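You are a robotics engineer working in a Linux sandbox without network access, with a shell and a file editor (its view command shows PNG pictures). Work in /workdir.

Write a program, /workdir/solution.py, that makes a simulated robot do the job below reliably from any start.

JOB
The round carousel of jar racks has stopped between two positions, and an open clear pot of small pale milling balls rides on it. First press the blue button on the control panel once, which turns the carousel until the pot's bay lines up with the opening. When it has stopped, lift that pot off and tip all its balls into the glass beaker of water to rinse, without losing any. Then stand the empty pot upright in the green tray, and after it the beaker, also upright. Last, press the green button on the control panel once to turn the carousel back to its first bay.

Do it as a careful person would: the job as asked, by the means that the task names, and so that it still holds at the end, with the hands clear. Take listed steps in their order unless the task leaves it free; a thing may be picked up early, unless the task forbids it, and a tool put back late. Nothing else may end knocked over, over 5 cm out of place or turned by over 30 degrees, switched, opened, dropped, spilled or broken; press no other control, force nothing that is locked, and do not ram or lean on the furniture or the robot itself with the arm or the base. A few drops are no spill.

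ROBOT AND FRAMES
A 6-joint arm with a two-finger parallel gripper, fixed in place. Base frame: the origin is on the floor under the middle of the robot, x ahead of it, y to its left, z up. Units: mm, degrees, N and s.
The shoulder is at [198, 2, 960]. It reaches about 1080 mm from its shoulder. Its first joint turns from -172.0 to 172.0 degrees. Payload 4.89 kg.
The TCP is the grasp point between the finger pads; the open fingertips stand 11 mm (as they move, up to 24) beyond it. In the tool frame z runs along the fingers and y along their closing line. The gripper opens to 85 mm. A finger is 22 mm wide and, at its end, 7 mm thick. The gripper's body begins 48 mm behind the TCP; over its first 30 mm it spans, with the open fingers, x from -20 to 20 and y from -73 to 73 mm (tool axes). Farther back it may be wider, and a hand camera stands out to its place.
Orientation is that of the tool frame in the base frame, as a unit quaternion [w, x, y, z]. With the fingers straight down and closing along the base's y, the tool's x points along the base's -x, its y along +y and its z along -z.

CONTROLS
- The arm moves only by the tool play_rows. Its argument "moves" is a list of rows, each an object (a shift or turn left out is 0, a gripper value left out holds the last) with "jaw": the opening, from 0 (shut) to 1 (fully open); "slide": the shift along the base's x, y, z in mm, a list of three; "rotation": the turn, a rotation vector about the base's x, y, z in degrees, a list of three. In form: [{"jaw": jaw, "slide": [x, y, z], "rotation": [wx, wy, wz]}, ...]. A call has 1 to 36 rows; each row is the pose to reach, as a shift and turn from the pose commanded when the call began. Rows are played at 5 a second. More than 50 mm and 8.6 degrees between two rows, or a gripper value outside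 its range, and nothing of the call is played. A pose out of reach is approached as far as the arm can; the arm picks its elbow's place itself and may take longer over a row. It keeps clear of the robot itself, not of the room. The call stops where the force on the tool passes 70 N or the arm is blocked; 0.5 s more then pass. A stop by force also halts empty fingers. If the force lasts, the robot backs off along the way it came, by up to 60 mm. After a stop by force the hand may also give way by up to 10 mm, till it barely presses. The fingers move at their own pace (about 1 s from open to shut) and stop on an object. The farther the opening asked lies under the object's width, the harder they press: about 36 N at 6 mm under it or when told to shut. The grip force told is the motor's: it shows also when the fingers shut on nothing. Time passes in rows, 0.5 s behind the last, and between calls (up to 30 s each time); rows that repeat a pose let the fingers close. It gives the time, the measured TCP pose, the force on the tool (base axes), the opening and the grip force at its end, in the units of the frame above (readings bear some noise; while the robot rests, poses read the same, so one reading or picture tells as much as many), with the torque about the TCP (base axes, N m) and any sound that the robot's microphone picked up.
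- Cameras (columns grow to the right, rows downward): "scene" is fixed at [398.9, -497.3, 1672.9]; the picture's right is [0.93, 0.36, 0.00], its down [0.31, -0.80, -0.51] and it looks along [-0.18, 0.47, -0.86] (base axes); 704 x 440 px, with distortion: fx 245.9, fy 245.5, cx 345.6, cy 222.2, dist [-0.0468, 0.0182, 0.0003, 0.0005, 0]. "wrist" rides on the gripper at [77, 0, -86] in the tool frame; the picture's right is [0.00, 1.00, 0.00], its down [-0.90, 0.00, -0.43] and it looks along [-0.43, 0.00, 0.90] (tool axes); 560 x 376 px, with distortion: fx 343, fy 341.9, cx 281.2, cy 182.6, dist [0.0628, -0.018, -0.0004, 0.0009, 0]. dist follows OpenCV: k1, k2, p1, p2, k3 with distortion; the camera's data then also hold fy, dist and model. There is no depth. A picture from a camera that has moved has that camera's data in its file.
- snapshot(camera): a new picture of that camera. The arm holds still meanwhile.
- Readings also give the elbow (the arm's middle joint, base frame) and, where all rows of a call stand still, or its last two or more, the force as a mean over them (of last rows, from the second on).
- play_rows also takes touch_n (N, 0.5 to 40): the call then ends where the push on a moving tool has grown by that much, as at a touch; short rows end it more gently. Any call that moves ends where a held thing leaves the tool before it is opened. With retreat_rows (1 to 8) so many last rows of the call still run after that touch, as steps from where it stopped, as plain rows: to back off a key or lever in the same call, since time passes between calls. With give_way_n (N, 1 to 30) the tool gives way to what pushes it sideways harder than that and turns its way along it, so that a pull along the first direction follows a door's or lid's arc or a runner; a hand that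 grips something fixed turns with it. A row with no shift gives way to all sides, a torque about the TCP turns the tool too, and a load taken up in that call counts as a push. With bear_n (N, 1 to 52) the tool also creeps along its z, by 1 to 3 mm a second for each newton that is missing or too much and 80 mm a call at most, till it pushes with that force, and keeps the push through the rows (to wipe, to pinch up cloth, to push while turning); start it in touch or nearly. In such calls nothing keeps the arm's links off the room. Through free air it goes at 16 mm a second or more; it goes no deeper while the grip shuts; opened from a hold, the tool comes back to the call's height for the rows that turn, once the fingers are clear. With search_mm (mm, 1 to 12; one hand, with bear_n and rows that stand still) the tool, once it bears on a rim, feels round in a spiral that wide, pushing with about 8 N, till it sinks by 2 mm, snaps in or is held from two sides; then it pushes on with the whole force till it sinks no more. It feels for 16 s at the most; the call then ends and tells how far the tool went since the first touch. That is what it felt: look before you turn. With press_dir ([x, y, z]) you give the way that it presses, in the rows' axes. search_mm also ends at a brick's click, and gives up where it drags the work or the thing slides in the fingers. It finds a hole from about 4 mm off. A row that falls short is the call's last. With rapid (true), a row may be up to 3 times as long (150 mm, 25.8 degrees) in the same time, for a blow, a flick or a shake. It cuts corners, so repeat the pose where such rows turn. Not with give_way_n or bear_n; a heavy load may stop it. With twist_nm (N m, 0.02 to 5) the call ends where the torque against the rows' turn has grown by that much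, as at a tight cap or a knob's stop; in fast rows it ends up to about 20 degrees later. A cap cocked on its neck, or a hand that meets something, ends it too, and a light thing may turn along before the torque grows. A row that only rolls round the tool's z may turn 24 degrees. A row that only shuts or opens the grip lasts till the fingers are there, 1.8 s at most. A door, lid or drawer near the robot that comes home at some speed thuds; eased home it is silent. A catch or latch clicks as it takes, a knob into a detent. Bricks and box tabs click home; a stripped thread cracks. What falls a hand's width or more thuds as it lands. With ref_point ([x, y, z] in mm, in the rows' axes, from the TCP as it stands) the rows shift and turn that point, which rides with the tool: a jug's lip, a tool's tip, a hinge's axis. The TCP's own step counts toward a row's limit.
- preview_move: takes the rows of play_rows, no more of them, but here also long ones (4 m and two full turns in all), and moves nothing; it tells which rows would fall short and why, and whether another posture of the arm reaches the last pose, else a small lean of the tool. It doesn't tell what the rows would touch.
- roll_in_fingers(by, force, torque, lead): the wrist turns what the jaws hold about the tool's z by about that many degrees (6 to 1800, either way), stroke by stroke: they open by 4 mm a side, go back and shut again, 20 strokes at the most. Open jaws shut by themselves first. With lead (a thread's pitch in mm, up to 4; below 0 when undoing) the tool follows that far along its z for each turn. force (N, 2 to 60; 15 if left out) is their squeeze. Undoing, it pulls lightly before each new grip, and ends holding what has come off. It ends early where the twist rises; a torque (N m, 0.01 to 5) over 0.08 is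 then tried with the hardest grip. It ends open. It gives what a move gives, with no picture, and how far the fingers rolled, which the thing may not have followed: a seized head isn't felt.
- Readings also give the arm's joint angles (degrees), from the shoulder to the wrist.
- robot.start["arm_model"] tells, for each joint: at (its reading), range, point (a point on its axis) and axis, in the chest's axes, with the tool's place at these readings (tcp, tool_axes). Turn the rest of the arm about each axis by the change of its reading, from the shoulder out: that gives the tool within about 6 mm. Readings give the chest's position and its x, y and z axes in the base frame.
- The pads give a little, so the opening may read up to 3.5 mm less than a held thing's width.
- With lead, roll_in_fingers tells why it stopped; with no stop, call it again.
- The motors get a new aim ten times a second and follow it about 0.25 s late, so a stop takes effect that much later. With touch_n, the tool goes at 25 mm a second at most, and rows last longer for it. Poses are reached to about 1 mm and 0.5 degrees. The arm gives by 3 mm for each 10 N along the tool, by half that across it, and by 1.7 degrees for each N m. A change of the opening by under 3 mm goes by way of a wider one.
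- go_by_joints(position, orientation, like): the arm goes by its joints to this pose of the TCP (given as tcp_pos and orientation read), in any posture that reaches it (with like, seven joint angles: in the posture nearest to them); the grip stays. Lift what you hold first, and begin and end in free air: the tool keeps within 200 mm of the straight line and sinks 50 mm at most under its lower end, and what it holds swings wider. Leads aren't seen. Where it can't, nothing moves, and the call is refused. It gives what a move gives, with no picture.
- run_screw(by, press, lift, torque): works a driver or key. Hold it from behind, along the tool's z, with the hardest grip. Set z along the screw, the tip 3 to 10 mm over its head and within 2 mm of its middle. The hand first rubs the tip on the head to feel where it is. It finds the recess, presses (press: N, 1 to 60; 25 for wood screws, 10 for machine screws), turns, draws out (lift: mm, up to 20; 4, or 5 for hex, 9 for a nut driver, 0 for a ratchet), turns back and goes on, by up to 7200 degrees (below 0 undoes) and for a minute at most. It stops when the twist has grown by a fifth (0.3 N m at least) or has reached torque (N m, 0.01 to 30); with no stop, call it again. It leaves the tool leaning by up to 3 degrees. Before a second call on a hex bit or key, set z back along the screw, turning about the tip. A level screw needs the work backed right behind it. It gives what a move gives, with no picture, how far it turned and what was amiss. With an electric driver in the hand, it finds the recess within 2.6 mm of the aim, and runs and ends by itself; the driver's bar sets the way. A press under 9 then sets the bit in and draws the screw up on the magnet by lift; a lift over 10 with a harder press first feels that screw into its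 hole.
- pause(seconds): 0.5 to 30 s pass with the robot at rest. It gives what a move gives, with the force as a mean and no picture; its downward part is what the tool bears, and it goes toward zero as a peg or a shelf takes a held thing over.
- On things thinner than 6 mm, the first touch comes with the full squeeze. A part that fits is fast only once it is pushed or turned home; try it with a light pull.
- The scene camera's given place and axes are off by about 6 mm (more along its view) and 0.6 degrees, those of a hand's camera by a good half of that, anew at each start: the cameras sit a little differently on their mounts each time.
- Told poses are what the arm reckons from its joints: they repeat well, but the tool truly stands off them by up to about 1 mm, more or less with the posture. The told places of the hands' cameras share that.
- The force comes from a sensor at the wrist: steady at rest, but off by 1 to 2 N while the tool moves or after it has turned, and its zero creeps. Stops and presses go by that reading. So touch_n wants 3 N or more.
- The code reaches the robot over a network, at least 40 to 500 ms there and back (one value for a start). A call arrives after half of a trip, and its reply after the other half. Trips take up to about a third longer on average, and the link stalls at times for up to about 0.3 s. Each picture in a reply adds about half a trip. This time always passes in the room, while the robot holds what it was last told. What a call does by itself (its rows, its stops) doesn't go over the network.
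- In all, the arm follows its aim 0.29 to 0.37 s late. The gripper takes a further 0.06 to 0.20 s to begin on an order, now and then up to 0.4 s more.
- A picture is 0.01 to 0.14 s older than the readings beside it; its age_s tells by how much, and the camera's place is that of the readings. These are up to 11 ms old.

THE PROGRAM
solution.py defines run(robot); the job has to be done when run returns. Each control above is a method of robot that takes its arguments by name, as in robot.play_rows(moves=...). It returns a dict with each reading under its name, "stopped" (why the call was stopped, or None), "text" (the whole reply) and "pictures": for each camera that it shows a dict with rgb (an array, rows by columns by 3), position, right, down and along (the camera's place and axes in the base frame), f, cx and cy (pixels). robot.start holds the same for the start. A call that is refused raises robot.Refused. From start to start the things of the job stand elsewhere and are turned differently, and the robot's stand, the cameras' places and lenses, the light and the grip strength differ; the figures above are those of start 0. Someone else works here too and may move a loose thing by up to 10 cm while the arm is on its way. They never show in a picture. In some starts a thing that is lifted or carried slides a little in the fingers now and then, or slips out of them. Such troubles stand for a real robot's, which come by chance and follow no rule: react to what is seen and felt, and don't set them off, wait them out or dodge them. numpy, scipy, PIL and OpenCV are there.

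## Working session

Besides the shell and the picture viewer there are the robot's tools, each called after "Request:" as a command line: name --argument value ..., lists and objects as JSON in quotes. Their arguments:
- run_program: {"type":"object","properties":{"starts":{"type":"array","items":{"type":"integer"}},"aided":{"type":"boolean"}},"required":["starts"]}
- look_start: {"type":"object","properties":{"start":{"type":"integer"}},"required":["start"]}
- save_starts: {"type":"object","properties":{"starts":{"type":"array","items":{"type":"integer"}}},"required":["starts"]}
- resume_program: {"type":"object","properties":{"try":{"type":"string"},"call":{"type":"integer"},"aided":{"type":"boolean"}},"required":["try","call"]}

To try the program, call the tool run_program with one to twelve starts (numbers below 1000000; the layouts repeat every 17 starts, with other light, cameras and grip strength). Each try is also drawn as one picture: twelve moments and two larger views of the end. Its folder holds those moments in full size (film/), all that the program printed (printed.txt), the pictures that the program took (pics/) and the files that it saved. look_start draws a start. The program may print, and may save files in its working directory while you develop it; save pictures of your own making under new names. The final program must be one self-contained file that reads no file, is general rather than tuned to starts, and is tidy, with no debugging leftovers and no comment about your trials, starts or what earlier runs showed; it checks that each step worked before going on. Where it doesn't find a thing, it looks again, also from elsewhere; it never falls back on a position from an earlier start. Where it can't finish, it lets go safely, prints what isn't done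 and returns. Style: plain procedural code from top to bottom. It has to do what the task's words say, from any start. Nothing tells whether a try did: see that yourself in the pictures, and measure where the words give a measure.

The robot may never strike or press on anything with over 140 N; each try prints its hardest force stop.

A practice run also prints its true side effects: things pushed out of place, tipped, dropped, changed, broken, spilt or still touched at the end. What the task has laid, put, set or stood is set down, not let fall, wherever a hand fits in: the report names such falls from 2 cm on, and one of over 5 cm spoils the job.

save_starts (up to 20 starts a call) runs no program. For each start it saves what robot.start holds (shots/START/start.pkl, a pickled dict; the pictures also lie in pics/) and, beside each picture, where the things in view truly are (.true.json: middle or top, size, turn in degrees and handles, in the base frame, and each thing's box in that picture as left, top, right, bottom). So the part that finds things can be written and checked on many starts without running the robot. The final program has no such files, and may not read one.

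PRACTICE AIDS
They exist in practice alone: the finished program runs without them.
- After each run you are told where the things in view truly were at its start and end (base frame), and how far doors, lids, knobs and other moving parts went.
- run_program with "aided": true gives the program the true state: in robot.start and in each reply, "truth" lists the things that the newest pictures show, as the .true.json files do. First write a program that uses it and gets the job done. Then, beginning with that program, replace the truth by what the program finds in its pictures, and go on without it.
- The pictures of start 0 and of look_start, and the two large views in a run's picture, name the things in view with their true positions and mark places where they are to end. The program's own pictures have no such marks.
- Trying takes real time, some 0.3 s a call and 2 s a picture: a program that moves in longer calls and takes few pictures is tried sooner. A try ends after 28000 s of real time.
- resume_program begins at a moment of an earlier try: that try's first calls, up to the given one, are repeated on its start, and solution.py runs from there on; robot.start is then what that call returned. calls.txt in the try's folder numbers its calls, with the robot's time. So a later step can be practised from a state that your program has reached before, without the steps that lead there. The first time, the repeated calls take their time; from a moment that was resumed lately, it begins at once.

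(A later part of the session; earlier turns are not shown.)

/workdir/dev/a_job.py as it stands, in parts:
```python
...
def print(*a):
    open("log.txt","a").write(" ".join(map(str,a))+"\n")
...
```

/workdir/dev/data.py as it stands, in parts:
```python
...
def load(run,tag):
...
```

```bash
cd /workdir; cat dev/p_see.py
```

```text
# ---------------------------------------------------------------- pictures

def project(picture, points):
    offset = np.asarray(points, float) - picture["position"]
    depth = np.maximum(offset @ picture["along"], 1.0)
    x, y = offset @ picture["right"] / depth, offset @ picture["down"] / depth
    k1, k2, p1, p2, k3 = picture["dist"]
    r2 = np.minimum(x * x + y * y, 2.0)
    radial = 1 + r2 * (k1 + r2 * (k2 + r2 * k3))
    u = x * radial + 2 * p1 * x * y + p2 * (r2 + 2 * x * x)
    v = y * radial + 2 * p2 * x * y + p1 * (r2 + 2 * y * y)
    return np.stack([picture["f"] * u + picture["cx"], picture["fy"] * v + picture["cy"]], axis=-1)


def rays(picture, pixels):
    lens = np.array([[picture["f"], 0, picture["cx"]], [0, picture["fy"], picture["cy"]], [0, 0, 1]])
    flat = cv2.undistortPoints(np.array(pixels, float).reshape(-1, 1, 2), lens, np.array(picture["dist"], float))
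    directions = flat[:, 0] @ np.array([picture["right"], picture["down"]]) + picture["along"]
    return directions / np.linalg.norm(directions, axis=1, keepdims=True)


def on_plane(picture, directions, z):
    return picture["position"] + directions * (z - picture["position"][2]) / directions[:, 2:]


def sample(image, pixels):
    """The image at these pixels; zero outside it."""
    grid = pixels.reshape(-1, pixels.shape[-2], 2).astype(np.float32)
    values = cv2.remap(image, grid[..., 0], grid[..., 1], cv2.INTER_LINEAR, borderMode=cv2.BORDER_CONSTANT)
    return values.reshape(pixels.shape[:-1])


def circle(count):
    angles = np.arange(count) * 2 * np.pi / count
    return np.column_stack([np.cos(angles), np.sin(angles), np.zeros(count)])


def cover(picture, mask, points):
    """Clear the mask where the convex hull of the points shows in the picture."""
    cv2.fillConvexPoly(mask, cv2.convexHull(np.round(project(picture, points)).astype(np.int32)), 0)


def held_outline(picture, thing, heights, margin):
    """Points round the held thing, at these heights above its foot."""
    ring = circle(24) * (thing["radius"] + margin)
    points = np.vstack([ring + [0, 0, height - thing["grip_height"]] for height in heights])
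    return picture["tcp"] + points @ tool_axes(0, thing["pitch"]) @ picture["axes"].T


def free_mask(picture, opening, held):
    """The pixels that the fingers, and what they hold, leave free."""
    free = np.ones(picture["shade"].shape, np.float32)
    pad, tip = opening / 2 - 1, 25 - 13 * (opening / FULL_OPENING) ** 2
    finger = [(pad, tip), (pad + 10, tip), (pad + 17, tip - 13), (pad + 17, tip - 50), (pad, tip - 50)]
    link = [(pad + 1, tip - 42), (pad + 20, tip - 36), (73, -62), (min(pad, 12), -62)]
    for half_width, outline in ((12, finger), (20, link)):
        for side in (-1, 1):
            corners = np.array([[x, side * y, z] for x in (-half_width, half_width) for y, z in outline])
            cover(picture, free, picture["tcp"] + corners @ picture["axes"].T)
    if held:
        cover(picture, free, held_outline(picture, LABWARE[held], (-8, LABWARE[held]["height"] + 1), 2))
    free[[0, -1]] = free[:, [0, -1]] = 0
    return cv2.erode(free, np.ones((5, 5)))


def plane_grid(low, high, z, step):
    xs, ys = np.meshgrid(np.arange(low[0], high[0], step), np.arange(low[1], high[1], step))
    return np.stack([xs, ys, np.full_like(xs, z)], axis=-1)


def plane_view(picture, grid, step):
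    """The log brightness over a level grid of points, and where that grid is in sight."""
    distance = np.linalg.norm(grid - picture["position"], axis=-1).min()
    shade = cv2.GaussianBlur(picture["shade"], (0, 0), max(0.35 * step * picture["f"] / distance, 0.3))
    pixels = project(picture, grid)
    seen = (sample(picture["free"], pixels) > 0.99).astype(np.float32)
    return sample(shade, pixels), cv2.erode(seen, np.ones((5, 5)))


def ring_votes(picture, grid, step, radius, dark_line):
    """For each grid point: how much of a level ring round it shows, and how much of it is in sight.

    The ring is a thin dark line or else a plain edge. What shows as well beside it counts against it."""
    shade, seen = plane_view(picture, grid, step)
    shade = cv2.GaussianBlur(shade, (0, 0), 1.0)
    orders = ((2, 0), (1, 1), (0, 2)) if dark_line else ((1, 0), (0, 1))
    slopes = [cv2.Sobel(shade, cv2.CV_32F, *order) / (4 if dark_line else 8) for order in orders]
    votes, sight = np.zeros_like(shade), np.zeros_like(shade)
    directions = circle(48)
    for c, s, _ in directions:
        if dark_line:
            across = c * c * slopes[0] + 2 * c * s * slopes[1] + s * s * slopes[2]
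            lengthwise, full = slopes[0] + slopes[2] - across, 0.02
        else:
            across = np.abs(c * slopes[0] + s * slopes[1])
            lengthwise, full = c * slopes[1] - s * slopes[0], 0.012
        vote = np.clip((across - 2 * np.abs(lengthwise)) / full, 0, 1).astype(np.float32) * seen
        shifts = [np.array([[1, 0, -c * r / step], [0, 1, -s * r / step]]) for r in radius + np.array([0, -0.7, 0.7, 7])]
        inner, outer, beside = (cv2.warpAffine(vote, shift, shade.shape[::-1]) for shift in shifts[1:])
        votes += np.maximum(inner, outer) - 0.6 * beside
        sight += cv2.warpAffine(seen, shifts[0], shade.shape[::-1])
    return votes / len(directions), sight / len(directions)


def peak(grid, score):
    index = np.unravel_index(np.argmax(score), score.shape)
    return grid[index], float(score[index])


def find_mount_error(picture):
    """How far the camera sits from its told place (tool frame), by the open pads' outlines; and how sure."""
    tip = 11.0
    edges = [([-11, 0, tip - 30], [-11, 0, tip - 5], [-0.6, -0.4, 0]),
             ([-7, 0, tip], [8, 0, tip], [0, -0.5, 0.3]),
             ([11, 0.7, tip], [11, 2, tip], [0.3, 0, 0.7])]
    points, outward = [], []
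    for side in (-1, 1):
        for (first, last, normal), count in zip(edges, (14, 12, 4)):
            points.append((np.linspace(first, last, count) + [0, FULL_OPENING / 2, 0]) * [1, side, 1])
            outward.append(np.tile(np.multiply(normal, [1, side, 1]), (count, 1)))
    points, outward = picture["tcp"] + np.vstack(points) @ picture["axes"].T, np.vstack(outward) @ picture["axes"].T
    error = np.zeros(3)
    for step, reach, blur in ((1.0, 13, 1.5), (0.2, 7, 0.7)):
        shade = cv2.GaussianBlur(picture["shade"], (0, 0), blur)
        ticks = step * np.arange(-reach, reach + 1)
        trials = error + np.stack(np.meshgrid(ticks, ticks, ticks), axis=-1).reshape(-1, 3)
        shifted = points - (trials @ picture["axes"].T)[:, None]
        outer, inner = (sample(shade, project(picture, shifted + sign * blur * outward)) for sign in (1, -1))
        error, score = peak(trials, np.where(inner > 0, np.clip(outer - inner, -0.2, 1.0), 0).mean(axis=1))
    return error, score


# ---------------------------------------------------------------- finding things

def colour_mask(picture, hue_low, hue_high, saturation):
    hsv = cv2.cvtColor(cv2.GaussianBlur(picture["rgb"], (0, 0), 0.8), cv2.COLOR_RGB2HSV)
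    return cv2.inRange(hsv, (hue_low // 2, int(255 * saturation), 28), (hue_high // 2, 255, 255))


def round_blobs(picture, mask):
    """Direction and angular diameter of each compact blob that lies wholly in the picture."""
    blobs = []
    for outline in cv2.findContours(mask, cv2.RETR_EXTERNAL, cv2.CHAIN_APPROX_NONE)[0]:
        left, top, width, height = cv2.boundingRect(outline)
        moments = cv2.moments(outline)
        whole = min(left, top) > 0 and left + width < mask.shape[1] and top + height < mask.shape[0]
        if whole and moments["m00"] > max(25, 0.55 * width * height) and 0.5 < width / height < 2:
            ray = rays(picture, [moments["m10"] / moments["m00"], moments["m01"] / moments["m00"]])[0]
            diameter = 2 * np.sqrt(moments["m00"] / np.pi * (ray @ picture["along"]) ** 3) / picture["f"]
            blobs.append((ray, diameter))
    return blobs


def find_buttons(picture):
    """The blue and the green button: two like discs, level with each other, green on the right."""
    best, lowest = None, 1.0
    for blue_ray, blue_size in round_blobs(picture, colour_mask(picture, 200, 245, 0.42)):
        for green_ray, green_size in round_blobs(picture, colour_mask(picture, 105, 165, 0.38)):
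            if min(blue_ray[0], green_ray[0]) < 0.1:
                continue
            blue, green = blue_ray / blue_ray[0], green_ray / green_ray[0]
            depth = BUTTON_SPACING / max(blue[1] - green[1], 1e-3)
            sizes = depth * np.array([blue_size * np.linalg.norm(blue), green_size * np.linalg.norm(green)])
            pair = picture["position"] + depth * np.array([blue, green])
            misfit = max(np.abs(sizes - BUTTON_SIZE).max() / 6, abs(pair[0, 2] - pair[1, 2]) / 7)
            if misfit < lowest and depth < 900 and pair[0, 2] > BENCH_Z + 80:
                best, lowest = pair, misfit
    return best


def find_beaker(picture, low, high, foot_z, least_score):
    """The beaker's foot and the heading of its spout, from the dark line of its rim."""
    step, rim_z = 1.25, foot_z + BEAKER["height"]
    grid = plane_grid(np.subtract(low[:2], 45), np.add(high[:2], 45), rim_z, step)
    votes, sight = ring_votes(picture, grid, step, BEAKER["radius"] - 1, dark_line=True)
    scores = votes / np.maximum(sight, 0.6)
    centre, score = peak(grid, scores)
    picture["score"] = score
    picture["second"] = scores[np.linalg.norm(grid - centre, axis=-1) > 20].max()
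    if score < least_score:
        return None
    directions, radii = circle(90), BEAKER["radius"] + np.arange(-9, 9, 0.25)
    pixels = project(picture, centre + directions[:, None] * radii[:, None])
    profiles = cv2.GaussianBlur(sample(picture["shade"], pixels), (0, 0), 2.5, sigmaY=0.5)
    darkness = np.minimum(profiles[:, :-24], profiles[:, 24:]) - profiles[:, 12:-12]
    usable = (sample(picture["free"], pixels).min(axis=1) > 0.99) & (darkness.max(axis=1) > 0.04)
    if usable.sum() < 25:
        return None
    bulge, directions = radii[12:-12][darkness.argmax(axis=1)][usable] - (BEAKER["radius"] - 1), directions[usable]
    fits = []
    for spout in range(0, 360, 10):
        off = np.degrees(np.arccos(np.clip(directions @ level(spout), -1, 1)))
        rest, weight = bulge - 4.2 * np.maximum(1 - off / 26, 0), np.ones(len(bulge))
        terms = np.column_stack([directions[:, :2], np.full(len(bulge), 0.2)])
        for _ in range(4):
            fit = np.linalg.solve(terms.T * weight @ terms + 0.3 * np.eye(3), terms.T * weight @ rest)
            misfit = rest - terms @ fit
            weight = 1 / (1 + misfit ** 2)
        fits.append((np.log1p(misfit ** 2).sum(), spout, *fit))
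    _, spout, dx, dy, dr = min(fits)
    picture["dr"] = dr * 0.2
    return np.array([centre[0] + dx, centre[1] + dy, foot_z]), spout


def find_pot(picture, low, high, foot_z):
    """The foot of the upright pot, from the edges of its rim and of its base."""
    step, votes, sight = 1.0, 0, 0
    for height, radius, share in ((POT["height"], POT["radius"] - 0.3, 0.6), (0.5, POT["radius"] - 0.7, 0.4)):
        grid = plane_grid(np.subtract(low[:2], 30), np.add(high[:2], 30), foot_z + height, step)
        ring = ring_votes(picture, grid, step, radius, dark_line=False)
        votes, sight = votes + share * ring[0], sight + share * ring[1]
    scores = cv2.GaussianBlur(votes / np.maximum(sight, 0.8), (0, 0), 0.8)
    centre, score = peak(grid, scores)
    picture["score"] = score
    picture["second"] = scores[np.linalg.norm(grid - centre, axis=-1) > 8].max()
    return np.array([centre[0], centre[1], foot_z]) if score > 0.43 else None


def count_balls(picture):
    """The number of small round blobs on the floor of the held pot."""
    elsewhere = np.ones(picture["shade"].shape, np.float32)
    cover(picture, elsewhere, held_outline(picture, POT, (0, 4), -3))
    shade = cv2.GaussianBlur(picture["shade"], (0, 0), 3.5)
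    xx, xy, yy = (cv2.Sobel(shade, cv2.CV_32F, *order) / 4 for order in ((2, 0), (1, 1), (0, 2)))
    roundness = 3.5 ** 2 * (np.abs(xx + yy) - np.hypot(xx - yy, 2 * xy))
    peaks = (roundness == cv2.dilate(roundness, np.ones((9, 9)))) & (elsewhere == 0)
    return int((roundness[peaks] > 0.12).sum())


def changed_share(before, after):
    """The share of two pictures, taken from one pose, that differs."""
    difference = cv2.GaussianBlur(after["shade"] - before["shade"], (0, 0), 4)
    return float((np.abs(difference - np.median(difference)) > 0.25).mean())


def tray_distance(points, tray, length, width):
    """Signed distance of level points from the tray's rounded outline."""
    offset, corner = points[..., :2] - tray[:2], 14.0
    along, across = level(tray[2])[:2], level(tray[2] + 90)[:2]
    a, b = np.abs(offset @ along) - length / 2 + corner, np.abs(offset @ across) - width / 2 + corner
    return np.hypot(np.maximum(a, 0), np.maximum(b, 0)) + np.minimum(np.maximum(a, b), 0) - corner


def find_tray(picture, low, high, guess=None):
    """The green tray's middle and heading as [x, y, heading], if enough of it shows to tell."""
    green = colour_mask(picture, 135, 185, 0.2)
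    green = cv2.morphologyEx(green, cv2.MORPH_OPEN, np.ones((3, 3))) / np.float32(255)
    step, rim_z = 4.0, BENCH_Z + TRAY_HEIGHT
    grid = plane_grid(np.subtract(low[:2], 130), np.add(high[:2], 130), rim_z, step)
    pixels = project(picture, grid)
    evidence = (2 * sample(green, pixels) - 1) * sample(picture["free"], pixels)
    patch = plane_grid([-132, -132], [133, 133], 0, step)
    matches = []
    for heading in range(0, 180, 4):
        shape = (tray_distance(patch, [0, 0, heading], TRAY_LENGTH, TRAY_WIDTH) < 0).astype(np.float32)
        scores = cv2.filter2D(evidence, -1, shape / shape.sum(), borderType=cv2.BORDER_CONSTANT)
        if guess is not None:
            turned = abs((heading - guess[2] + 90) % 180 - 90)
            scores -= 1e-4 * np.linalg.norm(grid[..., :2] - guess[:2], axis=-1) + 2e-4 * turned
        centre, score = peak(grid, scores)
        matches.append((score, centre[0], centre[1], heading))
    score, *rough = max(matches)
    picture["score"] = score
    if score < (0.2 if guess is None else 0.03):
        return None

    rows, columns = np.nonzero((green - cv2.erode(green, np.ones((3, 3)))) * cv2.erode(picture["free"], np.ones((5, 5))))
    if len(rows) < 60:
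        return None
    directions = rays(picture, np.column_stack([columns, rows])[::2])
    on_rim, on_bench = on_plane(picture, directions, rim_z), on_plane(picture, directions, BENCH_Z)

    def outline_misfit(tray):
        return np.minimum(tray_distance(on_rim, tray, TRAY_LENGTH, TRAY_WIDTH),
                          tray_distance(on_bench, tray, TRAY_LENGTH - 10, TRAY_WIDTH - 10))

    return least_squares(lambda tray: np.append(outline_misfit(tray), 0.1 * (tray - rough)), rough,
                         loss="cauchy", f_scale=2.0).x
```

```bash
cd /workdir; cat dev/p_job.py
```

```text
# ---------------------------------------------------------------- looking for things

def look(job):
    """A picture from the hand camera, its place corrected by where the open fingers show in it."""
    picture = dict(job["robot"].snapshot(camera="wrist")["pictures"]["wrist"])
    picture["tcp"], picture["axes"] = tool_now(job)
    picture["shade"] = np.log(picture["rgb"].astype(np.float32).mean(axis=2) + 12)
    opening = job["reading"]["grip_width"]
    if opening > FULL_OPENING - 2 and job["mount_score"] < 0.75:
        error, score = find_mount_error(picture)
        if score > job["mount_score"]:
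            job["mount_error"], job["mount_score"] = error, score
    picture["position"] = picture["position"] + picture["axes"] @ job["mount_error"]
    picture["free"] = free_mask(picture, opening, job["held"])
    return picture


def on_carousel(job, point):
    return point[0] > job["blue"][0] + CAROUSEL_FRONT


def in_tray(job, point, margin=0.0):
    return job["tray"] is not None and tray_distance(np.array(point), job["tray"], TRAY_LENGTH, TRAY_WIDTH) < -margin


def standing_at(job, point):
    """The point on the carousel, tray or bench below this one."""
    z = CAROUSEL_Z if on_carousel(job, point) else BENCH_Z + TRAY_FLOOR * in_tray(job, point)
    return np.array([point[0], point[1], z])


def spot(job, name, picture, around, reach=130.0):
    """Note where the picture shows the thing within reach of a point. True if it does show it."""
    low, high = around[:2] - reach, around[:2] + reach
    if name != "pot":
        low[0], high[0] = np.clip([low[0], high[0]], *(job["blue"][0] + np.array([BENCH_FRONT, BENCH_BACK])))
    foot_z = standing_at(job, around)[2]
    if name == "tray":
        found = find_tray(picture, low, high, job["tray"] if reach < 200 else None)
    elif name == "beaker":
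        found, job["spout"] = find_beaker(picture, low, high, foot_z, 0.58 if reach < 200 else 0.7) or (None, job["spout"])
    else:
        found = find_pot(picture, low, high, foot_z)
    if found is not None:
        job[name] = found
    return found is not None


def still_there(job, name, tolerance):
    """Look again at the thing. True if it shows, and no farther than this from where it was."""
    before = job[name]
    if not spot(job, name, look(job), before):
        return False
    turned = abs((job[name][2] - before[2] + 90) % 180 - 90) if name == "tray" else 0
    return np.linalg.norm(job[name][:2] - before[:2]) < tolerance and turned < 6


def view_pose(point, heading, pitch, height):
    """The pose, so high above the point, that shows it in the upper part of the picture."""
    camera = tool_axes(heading, pitch) @ CAMERA_PLACE
    back = (height + camera[2]) / np.tan(np.radians(pitch + 12)) + camera @ level(heading)
    return pose(point - back * level(heading) + [0, 0, height], heading, pitch)


def heading_penalty(job, point, heading):
    """The hand goes straight in between the racks and dividers of the carousel."""
    return 30.0 * abs(heading) if on_carousel(job, point) else 0.0


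def places_to_look(job, name):
    """Point, height and reach of each view: round where the thing should be, then along the whole bench."""
    places = []
    if job[name] is not None or name == "pot":
        middle = job["blue"] + BAY if job[name] is None else job[name]
        places += [(middle + [dx, dy, 0], height, 130.0) for dx, dy, height in (
            (0, 0, 215), (0, 0, 300), (0, 80, 215), (0, -80, 215), (-80, 0, 215), (80, 0, 215))]
    if name != "pot":
        places += [(job["blue"] + [-120, dy, 0], 400, 350.0) for dy in (380, 100, 650, -100)]
        places += [(job["blue"] + [dx, dy, 0], 260, 350.0) for dy in range(-100, 800, 200) for dx in (-40, -250)]
    return places


def locate(job, name):
    """Look from one place after another until the thing shows."""
    pitch = LABWARE[job["held"]]["pitch"] if job["held"] else POT["pitch"] if name == "pot" else 60.0
    for point, height, reach in places_to_look(job, name):
        point, held = standing_at(job, point), job["held"]
        ways = [([view_pose(point, heading, pitch, height)],
                 heading_penalty(job, point, heading) + (reach > 200) * abs(heading)) for heading in HEADINGS]
        if approach(job, ways) is not None and spot(job, name, look(job), point, reach):
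            return True
        if job["held"] != held:
            break
    return False


def survey(job):
    """Turn the hand toward the cell, sweep the camera until both buttons show, and find the tray and the beaker."""
    set_jaw(job, FULL_OPENING)
    move(job, [pose([380, -380, 1280], 90, 80)])
    for x, y, heading, pitch in ((330, -400, 0, 45), (380, -450, 0, 55), (380, -200, 0, 40), (330, -500, -15, 35),
                                 (400, 0, 30, 40), (380, 250, 60, 40)):
        move(job, [pose([x, y, 1280], heading, pitch)])
        picture = look(job)
        buttons = find_buttons(picture)
        if buttons is not None:
            job["blue"], job["green"] = buttons
            middle = job["blue"] + [-170, 150, 0]
            return all(spot(job, name, picture, middle, 400.0) or locate(job, name) for name in ("tray", "beaker"))
    return False


# ---------------------------------------------------------------- the buttons

def see_buttons(job):
    """Take a picture and note where it shows the buttons. Returns it, or None if they do not show."""
    picture = look(job)
    buttons = find_buttons(picture)
    if buttons is None or np.linalg.norm(buttons[0] - job["blue"]) > 40:
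        return None
    job["blue"], job["green"] = buttons
    return picture


def pose_before_button(job, name, distance):
    """Placed so that the upper corner of the shut fingertips points at the button's middle."""
    return pose(job[name] + [-distance, 0, 2.5], 0, PRESS_PITCH)


def carousel_turned(job, before):
    """Watch the carousel until it stands still. True if it then stands otherwise than before."""
    picture = look(job)
    for second in range(30):
        wait(job, 1.0)
        earlier, picture = picture, look(job)
        if changed_share(earlier, picture) < 0.002:
            if changed_share(before, picture) > 0.012:
                return True
            if second >= 3:
                break
    return False


def press_button(job, name):
    """Press the button and see the carousel turn. A push is repeated only if nothing came of it."""
    set_jaw(job, 0)
    for attempt in range(ATTEMPTS):
        watch = pose(job["blue"] + [-180 - 20 * attempt, 0, 80], 0, PRESS_PITCH)
        if approach(job, [([watch], 0)], 200) is None:
            continue
        before = see_buttons(job)
        if before is None or not move(job, [pose_before_button(job, name, 90)]):
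            continue
        see_buttons(job)
        move(job, [pose_before_button(job, name, 42)], speed=100)
        move(job, [pose_before_button(job, name, 14)], speed=10, touch_n=10 + 2 * attempt)
        clicked = "click" in job["reading"]["text"]
        move(job, [pose_before_button(job, name, 60), watch])
        turned = carousel_turned(job, before)
        if turned or clicked:
            return turned
    return False


# ---------------------------------------------------------------- picking up and setting down

def grip_pose(name, foot, heading, above=0.0):
    thing = LABWARE[name]
    return pose(foot + [0, 0, thing["grip_height"] + above], heading, thing["pitch"])


def withdraw(job):
    """Draw the open fingers back from what stands between them, and rise to look at it."""
    now = pose_now(job)
    move(job, [backed(now, 60), raised(backed(now, 60), now[2] + 140)], speed=120)


def close_in(job, name, heading):
    """Bring the open fingers round the thing, looking again at each stage at which it is in view."""
    return (still_there(job, name, 25)
            and move(job, [backed(grip_pose(name, job[name], heading), 55)], speed=120)
            and still_there(job, name, 8)
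            and move(job, [backed(grip_pose(name, job[name], heading), 50), grip_pose(name, job[name], heading)],
                     speed=25, touch_n=6)
            and (name == "beaker" or still_there(job, name, 8)))


def pick_up(job, name):
    """Grasp the thing where it stands and lift it clear. The beaker's spout stays between the fingers."""
    diameter = 2 * LABWARE[name]["radius"]
    for attempt in range(ATTEMPTS):
        set_jaw(job, FULL_OPENING)
        if not locate(job, name):
            return False
        foot = job[name]
        headings = HEADINGS if name == "pot" else [(job["spout"] + 30) % 180 - 30 + turn for turn in (0, 180)]
        way = approach(job, [([backed(grip_pose(name, foot, heading), 125), grip_pose(name, foot, heading)],
                              heading_penalty(job, foot, heading)) for heading in headings])
        if way is None:
            continue
        if close_in(job, name, way[0][3]) and abs(set_jaw(job, diameter - 12) - diameter) < 4:
            job["held"] = name
            now = pose([*job["reading"]["tcp_pos"]], *way[0][3:])
            if move(job, [raised(now, now[2] + 25)], speed=60) and leave_stand(job):
                return True
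        if job["held"]:
            return True
        set_jaw(job, FULL_OPENING)
        withdraw(job)
    return False


def leave_stand(job):
    """Lift what is held to the carrying height, and bring it out of the carousel's opening."""
    now = pose_now(job)
    poses = [raised(now, CARRY_Z)]
    if on_carousel(job, now):
        depth = (now[0] - job["blue"][0] + 20) / level(now[3])[0]
        poses = [raised(now, CARRY_Z - 40), pose(poses[0][:3] - depth * level(now[3]), *now[3:])]
    return move(job, poses, speed=120)


def set_down(job, foot, heading):
    """Lower what is held until it is felt to stand at this place, then let it go."""
    name = job["held"]
    above = grip_pose(name, foot, heading, 32)
    if not move(job, [raised(above, CARRY_Z), above], speed=100):
        return False
    touched = not move(job, [grip_pose(name, foot, heading, -10)], speed=10, touch_n=4.5)
    if job["held"] is None or not touched or pose_now(job)[2] > grip_pose(name, foot, heading, 19)[2]:
        return False
    job["held"], job[name] = None, foot
    set_jaw(job, 2 * LABWARE[name]["radius"] + 20)
    withdraw(job)
    return True


# ---------------------------------------------------------------- tipping the pot

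def pour_pose(foot, heading, tilt):
    """The pot tilted forward, its lip over the beaker's mouth and its wall clear of the rim."""
    cos, sin = np.cos(np.radians(tilt)), np.sin(np.radians(tilt))
    top = POT["height"] - POT["grip_height"]
    lip_ahead, lip_above = POT["radius"] * cos + top * sin, top * cos - POT["radius"] * sin
    over_rim = 11 + (6 * cos + min(POT["height"] * cos, 30 * cos / sin) if tilt < 90 else 15 * cos)
    point = foot - (8 + lip_ahead) * level(heading) + [0, 0, BEAKER["height"] + over_rim - lip_above]
    return pose(point, heading, POT["pitch"] + tilt)


def pour_way(foot, heading):
    upright = raised(pose(foot - 100 * level(heading), heading, POT["pitch"]), CARRY_Z)
    return [upright, *(pour_pose(foot, heading, tilt) for tilt in (35, 60, 90, POUR_TILT))]


def pot_is_empty(job):
    """What lies behind the clear pot may look like a ball, so it is also viewed against other ground."""
    now = pose_now(job)
    for side in (90, -90, 180):
        if count_balls(look(job)) == 0:
            return True
        approach(job, [([pose(now[:3] + 40 * level(now[3] + side), *now[3:])], 0)])
    return count_balls(look(job)) == 0


def tip_pot(job):
    """Tilt the pot over the beaker in stages, checking on the beaker before each. True once it is empty."""
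    way = approach(job, [(pour_way(job["beaker"], heading), 0) for heading in HEADINGS], 140)
    if way is None:
        return False
    foot, heading = job["beaker"], way[0][3]
    for tolerance, tilts, turn in ((20, (10, 35), 36), (10, (45, 55, 65, 75), 30), (7, (80, 85, 90, 100, POUR_TILT), 12)):
        tipped = still_there(job, "beaker", tolerance)
        if tipped:
            foot = job["beaker"]
            tipped = move(job, [pour_pose(foot, heading, tilt) for tilt in tilts], speed=80, turn=turn)
        if not tipped:
            break
    if tipped:
        wait(job, 0.7)
    tilts = np.arange(pose_now(job)[4] - POT["pitch"] - 12, 12, -15)
    if len(tilts):
        move(job, [*(pour_pose(foot, heading, tilt) for tilt in tilts), way[0]], speed=140)
    return tipped and (job["held"] is None or pot_is_empty(job))


def rinse_balls(job):
    for attempt in range(ATTEMPTS):
        if not (job["held"] or pick_up(job, "pot")):
            return False
        if (attempt == 0 or locate(job, "beaker")) and job["held"] and tip_pot(job):
            return True
    return False


# ---------------------------------------------------------------- the tray

def place_in_tray(job, name, side):
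    """The foot of the thing, toward the end of the tray that lies in this direction."""
    along = level(job["tray"][2])
    return standing_at(job, job["tray"] + LABWARE[name]["in_tray"] * np.sign(side @ along) * along)


def put_in_tray(job, name):
    """Set what is held down in one end of the tray, after a last look at the tray.

    The pot goes in either end, lengthwise to keep the fingers off the wall. The beaker goes in the
    other end, crosswise to keep the tray's corners in view."""
    along = level(job["tray"][2])
    if name == "pot":
        sides, best_heading = [along, -along], job["tray"][2]
    else:
        sides, best_heading = [-along * np.sign((job["pot"] - job["tray"]) @ along)], job["tray"][2] + 90
    ways = []
    for side in sides:
        for heading in HEADINGS:
            lowest = grip_pose(name, place_in_tray(job, name, side), heading)
            viewing = pose(job["tray"] - 110 * level(heading), *lowest[3:]) if name == "pot" else lowest
            ways.append(([raised(viewing, CARRY_Z), raised(lowest, CARRY_Z), lowest],
                         100 * abs(np.sin(np.radians(heading - best_heading)))))
    way = approach(job, ways, 130)
    if way is None:
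        return False
    side = way[-1][:3] - job["tray"]
    return still_there(job, "tray", 15) and set_down(job, place_in_tray(job, name, side), way[-1][3])


def stands_in_tray(job, name):
    picture = look(job)
    spot(job, "tray", picture, job["tray"])
    seen = spot(job, name, picture, job[name], 60) or locate(job, name)
    return seen and in_tray(job, job[name], LABWARE[name]["radius"] - 4)


def stand_in_tray(job, name):
    for attempt in range(ATTEMPTS):
        if not (job["held"] or pick_up(job, name)):
            return False
        if attempt and not (locate(job, "tray") and (name == "pot" or locate(job, "pot"))):
            continue
        if job["held"] and put_in_tray(job, name) and stands_in_tray(job, name):
            return True
    return False


# ---------------------------------------------------------------- the job

def let_go(job):
    """Stand whatever is still held back where it came from, and raise the hand."""
    name = job["held"]
    if name:
        foot = job[name]
        ways = [([raised(grip_pose(name, foot, heading), CARRY_Z), grip_pose(name, foot, heading)],
                 heading_penalty(job, foot, heading)) for heading in HEADINGS]
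        way = approach(job, ways, 120)
        if job["held"] and not (way and set_down(job, foot, way[0][3])) and job["held"]:
            move(job, [raised(pose_now(job), BENCH_Z + LABWARE[name]["grip_height"] - 10)], speed=20, touch_n=4.5)
            job["held"] = None
            set_jaw(job, FULL_OPENING)
            withdraw(job)
    now = pose_now(job)
    move(job, [raised(now, max(now[2], CARRY_Z))], speed=80)


def run(robot):
    job = {"robot": robot, "reading": robot.start, "heading": 180.0, "held": None,
           "mount_error": np.zeros(3), "mount_score": 0.0,
           "blue": None, "green": None, "tray": None, "pot": None, "beaker": None, "spout": 0}
    steps = [
        ("finding the panel, the tray and the beaker", survey, ()),
        ("turning the carousel with the blue button", press_button, ("blue",)),
        ("tipping the balls into the beaker", rinse_balls, ()),
        ("standing the pot in the tray", stand_in_tray, ("pot",)),
        ("standing the beaker in the tray", stand_in_tray, ("beaker",)),
        ("turning the carousel back with the green button", press_button, ("green",)),
    ]
    for index, (_, step, arguments) in enumerate(steps):
        try:
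            done = step(job, *arguments)
        except robot.Refused as refusal:
            print("The robot refused a call:", refusal)
            done = False
        if not done:
            print("Not done: " + "; ".join(text for text, _, _ in steps[index:]) + ".")
            let_go(job)
            return
    print("Done.")
```

```bash
cd /workdir; cat dev/z_dbg.py dev/grip.py dev/t10.py dev/rep.sh dev/t_see.py dev/t_plan2.py dev/mont.py
```

```text
import pickle as _pk, time as _t
_N=[0,0]
def _log(*a):
    open("log.txt","a").write("  "*_N[1]+" ".join(map(str,a))+"\n")
def _r(v):
    return None if v is None else np.round(np.asarray(v,float),1).tolist()
_look=look
def look(job):
    p=_look(job); _N[0]+=1; p['n']=_N[0]
    _pk.dump(dict(pictures={'wrist':{k:v for k,v in p.items() if k not in('shade','free')}},job={k:v for k,v in job.items() if k not in('robot','reading')},reading={k:v for k,v in job['reading'].items() if k not in('pictures','truth')}),open(f"{_N[0]:02d}.pkl",'wb'))
    return p
_spot=spot
def spot(job,name,picture,around,reach=130.0):
    old=job[name]; ok=_spot(job,name,picture,around,reach)
    _log(f"#{picture['n']} spot",name,ok,_r(job[name]),'score %.2f'%picture.get('score',-1),'shift',None if old is None else _r(np.linalg.norm(job[name][:2]-old[:2])),'reach',reach,job['spout'] if name=='beaker' else '')
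    return ok
_move=move
def move(job,poses,*a,**k):
    ok=_move(job,poses,*a,**k); r=job['reading']
    if not ok: _log('STOP t',r['time_s'],_r(pose_now(job)),'w',r['grip_width'],'F',r['wrist_force'],r.get('heard',''),str(r['stopped'])[:150])
    elif r.get('heard'): _log('HEARD',r['heard'])
    return ok
_cb=count_balls
def count_balls(p):
    n=_cb(p); _log(f"#{p['n']} balls",n); return n
_cs=changed_share
def changed_share(a,b):
    v=_cs(a,b); _log(f"change #{a['n']}-#{b['n']} {v:.4f}"); return v
def _wrap(name):
    f=globals()[name]
    def g(job,*a,**k):
        _log('>',name,[x for x in a if isinstance(x,str)],'t',job['reading']['time_s']); _N[1]+=1
        r=f(job,*a,**k); _N[1]-=1
        _log('<',name,_r(r[0]) if isinstance(r,list) else r, ('blue',_r(job['blue']),'mount',_r(job['mount_error']),round(job['mount_score'],2)) if name in('survey','press_button') else '','w',job['reading']['grip_width']); return r
    globals()[name]=g
for _n in 'survey locate press_button pick_up tip_pot put_in_tray stands_in_tray let_go'.split(): _wrap(_n)
_ap=approach
def approach(job,ways,*a,**k):
    r=_ap(job,ways,*a,**k); _log('approach',None if r is None else _r(r[0])); return r
def find_slide(picture):
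    """How far the held pot's rim has moved forward and down from its usual place in the fingers."""
    forward, side, up = (picture["axes"] @ tool_axes(0, POT["pitch"]).T).T
    usual = picture["tcp"] + (POT["height"] - POT["grip_height"]) * up
    ring = circle(72) @ np.array([forward, side, up])
    shade = cv2.GaussianBlur(picture["shade"], (0, 0), 0.8)
    trials = np.stack(np.meshgrid(np.arange(-12, 12.1, 0.3), np.arange(-8, 32, 0.5)), axis=-1).reshape(-1, 2)
    centres = usual + trials[:, :1] * forward - trials[:, 1:] * up
    best = None
    for lateral in (-0.6, 0, 0.6):
        inner, outer = (sample(shade, project(picture, centres[:, None] + lateral * side + ring * (POT["radius"] + d))) for d in (-0.6, 0.3))
        step = np.where(np.minimum(inner, outer) > 2.4, inner - outer, 0)
        scores = (np.minimum(np.abs(step) / 0.04, 1) + np.clip(step / 0.3, -1, 1)).mean(axis=1)
        slide, score = peak(trials, scores)
        if best is None or score > best[1]:
            best = slide, score, scores[np.linalg.norm(trials - slide, axis=1) > 5].max()
    return best
from t_see import *
exec(open('grip.py').read())
from collections import defaultdict
E=defaultdict(list)
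for run in RUNS:
    for tag in ('potheld','potout','bkfar','bknear','tilt75','back','trayfar','traynear'):
        for p in L(run,tag):
            g,sc,s2=find_slide(p); T=p['T']['ball pot']; f,_,u=(p['axes']@tool_axes(0,45).T).T; d=np.array(T['centre'])-p['tcp']
            e=[g[0]-d@f,g[1]-(-2-d@u),sc,sc-s2]
            if max(np.abs(e[:2]))>4: print(p['name'],g,np.array(e))
            E[tag].append(e)
for k,v in E.items():
    v=np.array(v); print(k,len(v),'mean',v.mean(0),'min',v.min(0),'max',v.max(0))
for n in (10,11,13,20,21,22,23): print(n,find_slide(U(f'../runs/010_start38/{n}.pkl')))
# condensed log: only unusual lines
for d in "$@"; do echo "== $d $(tail -1 $d/printed.txt 2>/dev/null)"; grep -n -E "False|None$|STOP|HEARD|balls [1-9]|shift ([6-9]|[1-9][0-9]+)\." $d/log.txt | grep -v -E "STOP.*changed by as much" | cut -c1-230 | head -${N:-14}; done
from data import *
import sys,time
exec(open('p_head.py').read()+open('p_motion.py').read()+open('p_see.py').read()+open('p_job.py').read())
np.set_printoptions(suppress=True,linewidth=220,precision=2)
MOUNT=pickle.load(open('mount.pkl','rb'))
def prep(p,w,held):
    p['shade']=np.log(p['rgb'].astype(np.float32).mean(axis=2)+12); p['free']=free_mask(p,w,held); return p
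def L(run,tag):
    out=[]
    for p in load(run,tag):
        p['position']=p['position']+p['R']@MOUNT.get(run,np.zeros(3)); p['axes']=p['R']; w=p['rd']['grip_width']
        out.append(prep(p,w,'pot' if abs(w-47)<3 else 'beaker' if abs(w-70.4)<1 else None))
    return out
def U(path):
    r=pickle.load(open(path,'rb')); p=r['pictures']['wrist']; p['job']=r['job']; p['rd']=r['reading']
    return prep(p,r['reading']['grip_width'],r['job']['held'])
def foot(T,n): return np.array([*T[n]['centre'][:2],T[n]['foot_top_z'][0]])
import pickle,json,types,time
exec(open('p_head.py').read()+open('p_motion.py').read()+open('p_see.py').read()+open('p_job.py').read())
np.set_printoptions(suppress=True,linewidth=220,precision=0)
def setpose(job,w):
    j=np.array(job['reading']['joint angles'],float)
    for t in sample_path([pose_now(job),w],40,10,False): j=solve_joints(job,t,j)
    q=Rotation.from_matrix(tool_axes(*w[3:])).as_quat()
    job['reading']={'joint angles':j,'tcp_pos':w[:3],'orientation':[q[3],*q[:3]],'grip_width':85}; job['heading']=w[3]
def move(job,poses,*a,**k):
    for p in poses: setpose(job,p)
    return True
def mkjob(s):
    d=pickle.load(open(f'../shots/{s}/start.pkl','rb')); T={}
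    for c in ('scene','wrist'):
        for t in json.load(open(f'../shots/{s}/pics/000_{c}.true.json'))['things']: T.setdefault(t['name'],t)
    B=np.array(T['back button']['centre'],float); b=np.array([*T['lab beaker']['centre'][:2],850.])
    return dict(robot=types.SimpleNamespace(start=d),reading=d,heading=180,blue=B,beaker=b,pot=None,tray=None,held=None),T
if __name__=='__main__':
  for s in (0,1,2):
    job,T=mkjob(s); print(job['blue'],job['reading']['tcp_pos'])
    for w in [(380,-380,90,80),(330, -400, 0, 45), (380, -450, 0, 55), (380, -200, 0, 40), (330, -500, -15, 35),(400, 0, 30, 40), (380, 250, 60, 40)]:
        p=pose([w[0],w[1],1280],*w[2:]); print(w,way_cost(job,[p]),end=' ');setpose(job,p); print(job['reading']['joint angles'])
    job,T=mkjob(s); setpose(job,pose([380,-380,1280],90,80)); setpose(job,pose([330,-400,1280],0,45))
    for name in('tray','pot'):
      for point,h,reach in places_to_look(job,name):
        point=standing_at(job,point); t=time.time()
        w=approach(job,[([view_pose(point,hd,90 if name=='tray' else 45,h)],heading_penalty(job,point,hd)) for hd in HEADINGS]); print(name,point,h,w,round(time.time()-t,2))
    if s==0: continue
    break
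import sys,pickle,numpy as np,cv2
# mont.py cols scale files...
cols=int(sys.argv[1]); sc=float(sys.argv[2]); ims=[]
for f in sys.argv[3:]:
    if f.endswith('.pkl'):
        im=list(pickle.load(open(f,'rb'))['pictures'].values())[0]['rgb'][...,::-1].copy()
    else: im=cv2.imread(f)
    im=cv2.resize(im,None,fx=sc,fy=sc,interpolation=cv2.INTER_CUBIC if sc>1 else cv2.INTER_AREA)
    cv2.putText(im,'/'.join(f.split('/')[-3:]).replace('runs/','').replace('/pics',''),(3,14),0,0.45,(0,255,255),1); ims.append(im)
h=max(i.shape[0] for i in ims); w=max(i.shape[1] for i in ims)
W=np.zeros((h*((len(ims)+cols-1)//cols),w*cols,3),np.uint8)
for k,i in enumerate(ims): W[h*(k//cols):h*(k//cols)+i.shape[0],w*(k%cols):w*(k%cols)+i.shape[1]]=i
cv2.imwrite('/workdir/v.png',W)
```

```bash
cd /workdir/runs; ls 009_start31 | tr '\n' ' '; echo; sed -n '18,45p' 009_start31/log.txt | cut -c1-200; echo; sed -n '36,46p' 009_start31/calls.txt | cut -c1-160; echo; sed -n '12,45p' 010_start35/log.txt | cut -c1-200; grep -n "left the tool" -B3 -A6 008_start22/log.txt | cut -c1-200
```

```text
01.pkl 02.pkl 03.pkl 04.pkl 05.pkl 06.pkl 07.pkl 08.pkl 09.pkl 10.pkl 11.pkl 12.pkl 13.pkl 14.pkl 15.pkl 16.pkl 17.pkl 18.pkl 19.pkl 20.pkl 21.pkl calls.txt film film.png log.txt pics printed.txt solution.py 
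  > locate ['pot'] t 31.9
    approach [693.5, -225.6, 1098.0, 0.0, 45.0]
    #8 spot pot True [900.6, -211.6, 883.0] score 0.74 shift None reach 130.0 
  < locate True  w 84.8
  approach [812.2, -211.6, 1003.4, 0.0, 45.0]
  #9 spot pot True [899.6, -211.6, 883.0] score 0.77 shift 1.0 reach 130.0 
  #10 spot pot True [898.6, -211.6, 883.0] score 0.79 shift 1.0 reach 130.0 
  #11 spot pot True [899.6, -211.6, 883.0] score 0.74 shift 1.0 reach 130.0 
< pick_up True  w 47.6
> tip_pot [] t 51.1
  approach [457.6, -623.4, 1010.0, 60.0, 45.0]
  #12 spot beaker True [509.6, -537.1, 850.0] score 0.97 shift 2.0 reach 130.0 230
  #13 spot beaker True [509.7, -536.8, 850.0] score 1.00 shift 0.4 reach 130.0 220
  #14 spot beaker True [509.3, -537.1, 850.0] score 0.99 shift 0.6 reach 130.0 30
  #15 balls 0
< tip_pot True  w 46.8
> put_in_tray ['pot'] t 72.5
  STOP t 77.8 [534.5, -180.3, 1008.9, 125.9, 44.8] w 36.0 F [-0.1, 0.9, 3.8] thud stopped in row 21: the held thing left the tool; the commanded pose is now the measured one
  approach None
< put_in_tray False  w 36.0
> pick_up ['pot'] t 77.8
  > locate ['pot'] t 79.6
    approach [534.5, -388.4, 1065.0, 90.0, 45.0]
    #16 spot pot False [534.5, -180.3, 850.0] score 0.25 shift 0.0 reach 130.0 
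    approach [466.4, -434.6, 1150.0, 75.0, 45.0]
    #17 spot pot False [534.5, -180.3, 850.0] score 0.26 shift 0.0 reach 130.0 
    approach [534.5, -308.4, 1069.0, 90.0, 45.0]
    #18 spot pot False [534.5, -180.3, 850.0] score 0.30 shift 0.0 reach 130.0 

36 61.9 s play_rows
37 62.0 s snapshot
38 66.8 s play_rows
39 68.1 s pause
40 72.5 s play_rows
41 72.6 s snapshot
42 77.8 s play_rows
43 79.6 s play_rows
44 82.3 s play_rows
45 82.4 s snapshot
46 84.7 s play_rows

  > locate ['pot'] t 28.1
    approach [644.8, -324.2, 1098.0, 0.0, 45.0]
    #6 spot pot True [854.9, -333.2, 883.0] score 0.61 shift None reach 130.0 
  < locate True  w 85.2
  approach [766.5, -333.2, 1003.4, 0.0, 45.0]
  #7 spot pot True [858.9, -335.2, 883.0] score 0.69 shift 4.5 reach 130.0 
  #8 spot pot True [858.9, -335.2, 883.0] score 0.76 shift 0.0 reach 130.0 
  #9 spot pot True [860.9, -336.2, 883.0] score 0.74 shift 2.2 reach 130.0 
  STOP t 46.4 [733.5, -335.1, 990.6, -0.1, 44.8] w 36.0 F [1.1, -0.2, -1.3]  stopped in row 10: the held thing left the tool; the commanded pose is now the measured one
  > locate ['pot'] t 52.1
    approach [525.4, -335.1, 1065.0, 0.0, 45.0]
    #10 spot pot False [733.5, -335.1, 850.0] score 0.36 shift 0.0 reach 130.0 
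    approach [479.2, -267.0, 1150.0, -15.0, 45.0]
    #11 spot pot True [838.5, -336.1, 850.0] score 0.51 shift 105.0 reach 130.0 
  < locate True  w 84.9
  approach [750.1, -336.1, 970.4, 0.0, 45.0]
  #12 spot pot True [808.5, -333.1, 883.0] score 0.71 shift 30.1 reach 130.0 
  > locate ['pot'] t 66.3
    approach [600.4, -333.1, 1098.0, 0.0, 45.0]
    #13 spot pot True [807.5, -332.1, 883.0] score 0.70 shift 1.4 reach 130.0 
  < locate True  w 84.9
  approach [719.1, -332.1, 1003.4, 0.0, 45.0]
  #14 spot pot True [808.5, -332.1, 883.0] score 0.73 shift 1.0 reach 130.0 
  #15 spot pot True [809.5, -333.1, 883.0] score 0.73 shift 1.4 reach 130.0 
  #16 spot pot True [810.5, -334.1, 883.0] score 0.72 shift 1.4 reach 130.0 
  STOP t 83.2 [708.8, -333.3, 993.5, -0.1, 44.7] w 36.3 F [-0.9, 0.3, 1.7]  stopped in row 9: the held thing left the tool; the commanded pose is now the measured one
  > locate ['pot'] t 88.9
    approach [500.7, -333.3, 1065.0, 0.0, 45.0]
    #17 spot pot False [708.8, -333.3, 850.0] score 0.29 shift 0.0 reach 130.0 
    approach [454.5, -265.2, 1150.0, -15.0, 45.0]
    #18 spot pot False [708.8, -333.3, 850.0] score 0.32 shift 0.0 reach 130.0 
    approach [500.7, -253.3, 1065.0, 0.0, 45.0]
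    #19 spot pot False [708.8, -333.3, 850.0] score 0.33 shift 0.0 reach 130.0 
    approach [507.8, -359.4, 1065.0, -15.0, 45.0]
```

```bash
cd /workdir/runs; python - <<'E'
import pickle,numpy as np
for d,n in (('009_start31','16'),('010_start35','10'),('010_start35','17')):
    r=pickle.load(open(f'{d}/{n}.pkl','rb'))['job']; print(d,{k:(np.round(v,0) if v is not None and not isinstance(v,str) else v) for k,v in r.items() if k in('blue','tray','pot','beaker')})
E
grep -n "STOP" -B4 -A8 008_start22/log.txt | grep -v "changed by" | sed -n 1,60p | cut -c1-170 | grep -n -B3 -A8 "left the\|w 36"; cd ..; python dev/mont.py 2 1 runs/009_start31/{16,17}.pkl runs/010_start35/{17,18}.pkl
```

```text
009_start31 {'blue': array([ 702., -476., 1019.]), 'tray': array([468., -42., 167.]), 'pot': array([ 534., -180.,  850.]), 'beaker': array([ 509., -537.,  850.])}
010_start35 {'blue': array([ 653., -574., 1016.]), 'tray': array([ 446., -381.,  123.]), 'pot': array([ 734., -335.,  850.]), 'beaker': array([ 499., -585.,  854.])}
010_start35 {'blue': array([ 653., -574., 1016.]), 'tray': array([ 446., -381.,  123.]), 'pot': array([ 709., -333.,  850.]), 'beaker': array([ 499., -585.,  854.])}
15-46-  #19 spot tray False [454.3, 5.3, 106.4] score 0.80 shift 0.0 reach 130.0 
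16-47-< put_in_tray False  w 47.1
17-48-> locate ['tray'] t 103.9
18:49:  STOP t 106.7 [453.8, -202.9, 1068.9, 89.8, 45.0] w 36.3 F [0.2, -0.2, 0.2] thud None
19-50-  approach None
20:51-< locate False  w 36.3
21-52-> pick_up ['pot'] t 106.7
22-53-  > locate ['pot'] t 108.8
23-54-    approach [399.9, -403.9, 1065.0, 75.0, 45.0]
24-55-    #20 spot pot False [453.8, -202.9, 850.0] score 0.48 shift 0.0 reach 130.0 
25-56-    approach [322.1, -430.9, 1150.0, 60.0, 45.0]
26-57-    #21 spot pot True [468.8, -198.9, 850.0] score 0.51 shift 15.5 reach 130.0 
27---
28-78-  #28 spot tray False [453.7, 5.6, 106.7] score 0.79 shift 0.0 reach 130.0 
```

View /workdir/v.png

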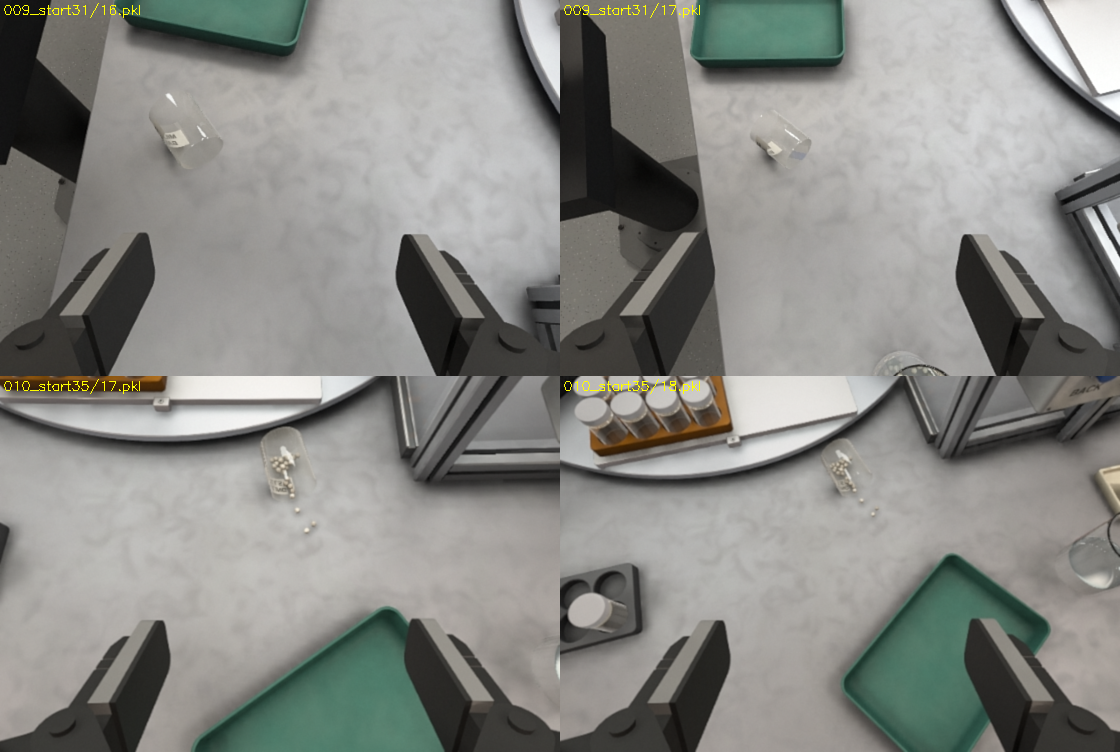

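```bash
cd /workdir/dev; python - <<'E'
import json,numpy as np
for s in (0,1,2,3):
    T={}
    for c in ('scene','wrist'):
        for t in json.load(open(f'../shots/{s}/pics/000_{c}.true.json'))['things']: T.setdefault(t['name'],t)
    B=np.array(T['back button']['centre'])
    if s==0: print(list(T))
    for n,t in T.items():
        if 'carousel' in n or 'turn' in n: print(s,n,np.round(np.array(t['centre'])-B),t.get('size'),t.get('foot_top_z'))
E
python t10.py; cat data.py
```

```text
['back button', 'ball pot', 'lab beaker', 'jar tray', 'next button']
start0/12_potheld [-0.3 28.5] [ 0.01 28.6   1.06  0.12]
start0/14_potout [-0.3 27. ] [ 0.49 27.7   0.98  0.08]
start4/20_trayfar [1.8 5.5] [1.04 4.8  1.04 0.04]
start4/21_traynear [ 0. -4.] [-0.28 -4.69  1.25  0.13]
start8/20_trayfar [2.7 9. ] [2.28 8.3  1.13 0.14]
start8/21_traynear [2.4 7.5] [2.12 7.   1.1  0.16]
potheld 17 mean [0.06 1.56 1.03 0.25] min [-0.9  -1.4   0.91  0.05] max [ 0.91 28.6   1.24  0.41]
potout 17 mean [0.19 1.34 1.06 0.24] min [-0.71 -1.4   0.82  0.08] max [ 0.9  27.7   1.47  0.47]
bkfar 17 mean [0.23 0.26 1.1  0.27] min [-1.31 -1.5   0.95  0.09] max [1.47 1.71 1.49 0.43]
bknear 17 mean [ 0.14 -0.12  1.18  0.3 ] min [-1.28 -1.64  1.01  0.04] max [2.27 1.12 1.56 0.52]
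tilt75 17 mean [-0.33 -0.31  1.48  0.45] min [-2.38 -2.17  1.09  0.22] max [1.54 1.66 1.79 0.67]
back 17 mean [ 0.04 -0.2   1.09  0.24] min [-1.32 -1.7   0.93  0.12] max [1.09 1.2  1.52 0.43]
trayfar 17 mean [0.2  0.53 1.34 0.32] min [-1.38 -2.9   1.03  0.04] max [2.46 8.3  1.76 0.69]
traynear 17 mean [0.38 0.3  1.4  0.36] min [-2.   -4.69  1.1   0.13] max [3.24 7.   1.82 0.61]
10 (array([ 0.9, 19. ]), 1.2286981344223022, np.float32(0.88252884))
11 (array([ 6.9, 26.5]), 0.8303124904632568, np.float32(0.78589207))
13 (array([ 0.6, 19.5]), 1.263060212135315, np.float32(0.84303164))
20 (array([-2.4, 23. ]), 0.8596510887145996, np.float32(0.83924586))
21 (array([-1.5, 23. ]), 1.2205599546432495, np.float32(1.0104685))
22 (array([-2.4, 22.5]), 0.9390089511871338, np.float32(0.847563))
23 (array([-2.1, 21. ]), 1.0719265937805176, np.float32(1.0153096))
import pickle,glob,numpy as np,cv2
from scipy.spatial.transform import Rotation as Rot
RUNS=sorted(glob.glob('/workdir/runs/00[456]_start*'),key=lambda s:int(s.split('start')[1]))
def load(run,tag):
    out=[]
    for f in sorted(glob.glob(f'{run}/[0-9][0-9]_{tag}.pkl')):
        r=pickle.load(open(f,'rb')); pic=r['pictures']['wrist']; T={}
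        for t in r['truth']: T.setdefault(t['name'],t)
        rd=r['reading']; q=rd['orientation']
        pic['R']=Rot.from_quat([*q[1:],q[0]]).as_matrix(); pic['tcp']=np.array(rd['tcp_pos']); pic['T']=T; pic['rd']=rd; pic['name']=f.split('runs/')[1][4:-4]
        out.append(pic)
    return out
def sheet(ims,cols,path='/workdir/v.png'):
    h=max(i.shape[0] for i in ims); w=max(i.shape[1] for i in ims)
    W=np.zeros((h*((len(ims)+cols-1)//cols),w*cols,3),np.uint8)
    for k,i in enumerate(ims):
        if i.ndim==2: i=np.dstack([i]*3)
        W[h*(k//cols):h*(k//cols)+i.shape[0],w*(k%cols):w*(k%cols)+i.shape[1]]=i
    cv2.imwrite(path,W[...,::-1])
```

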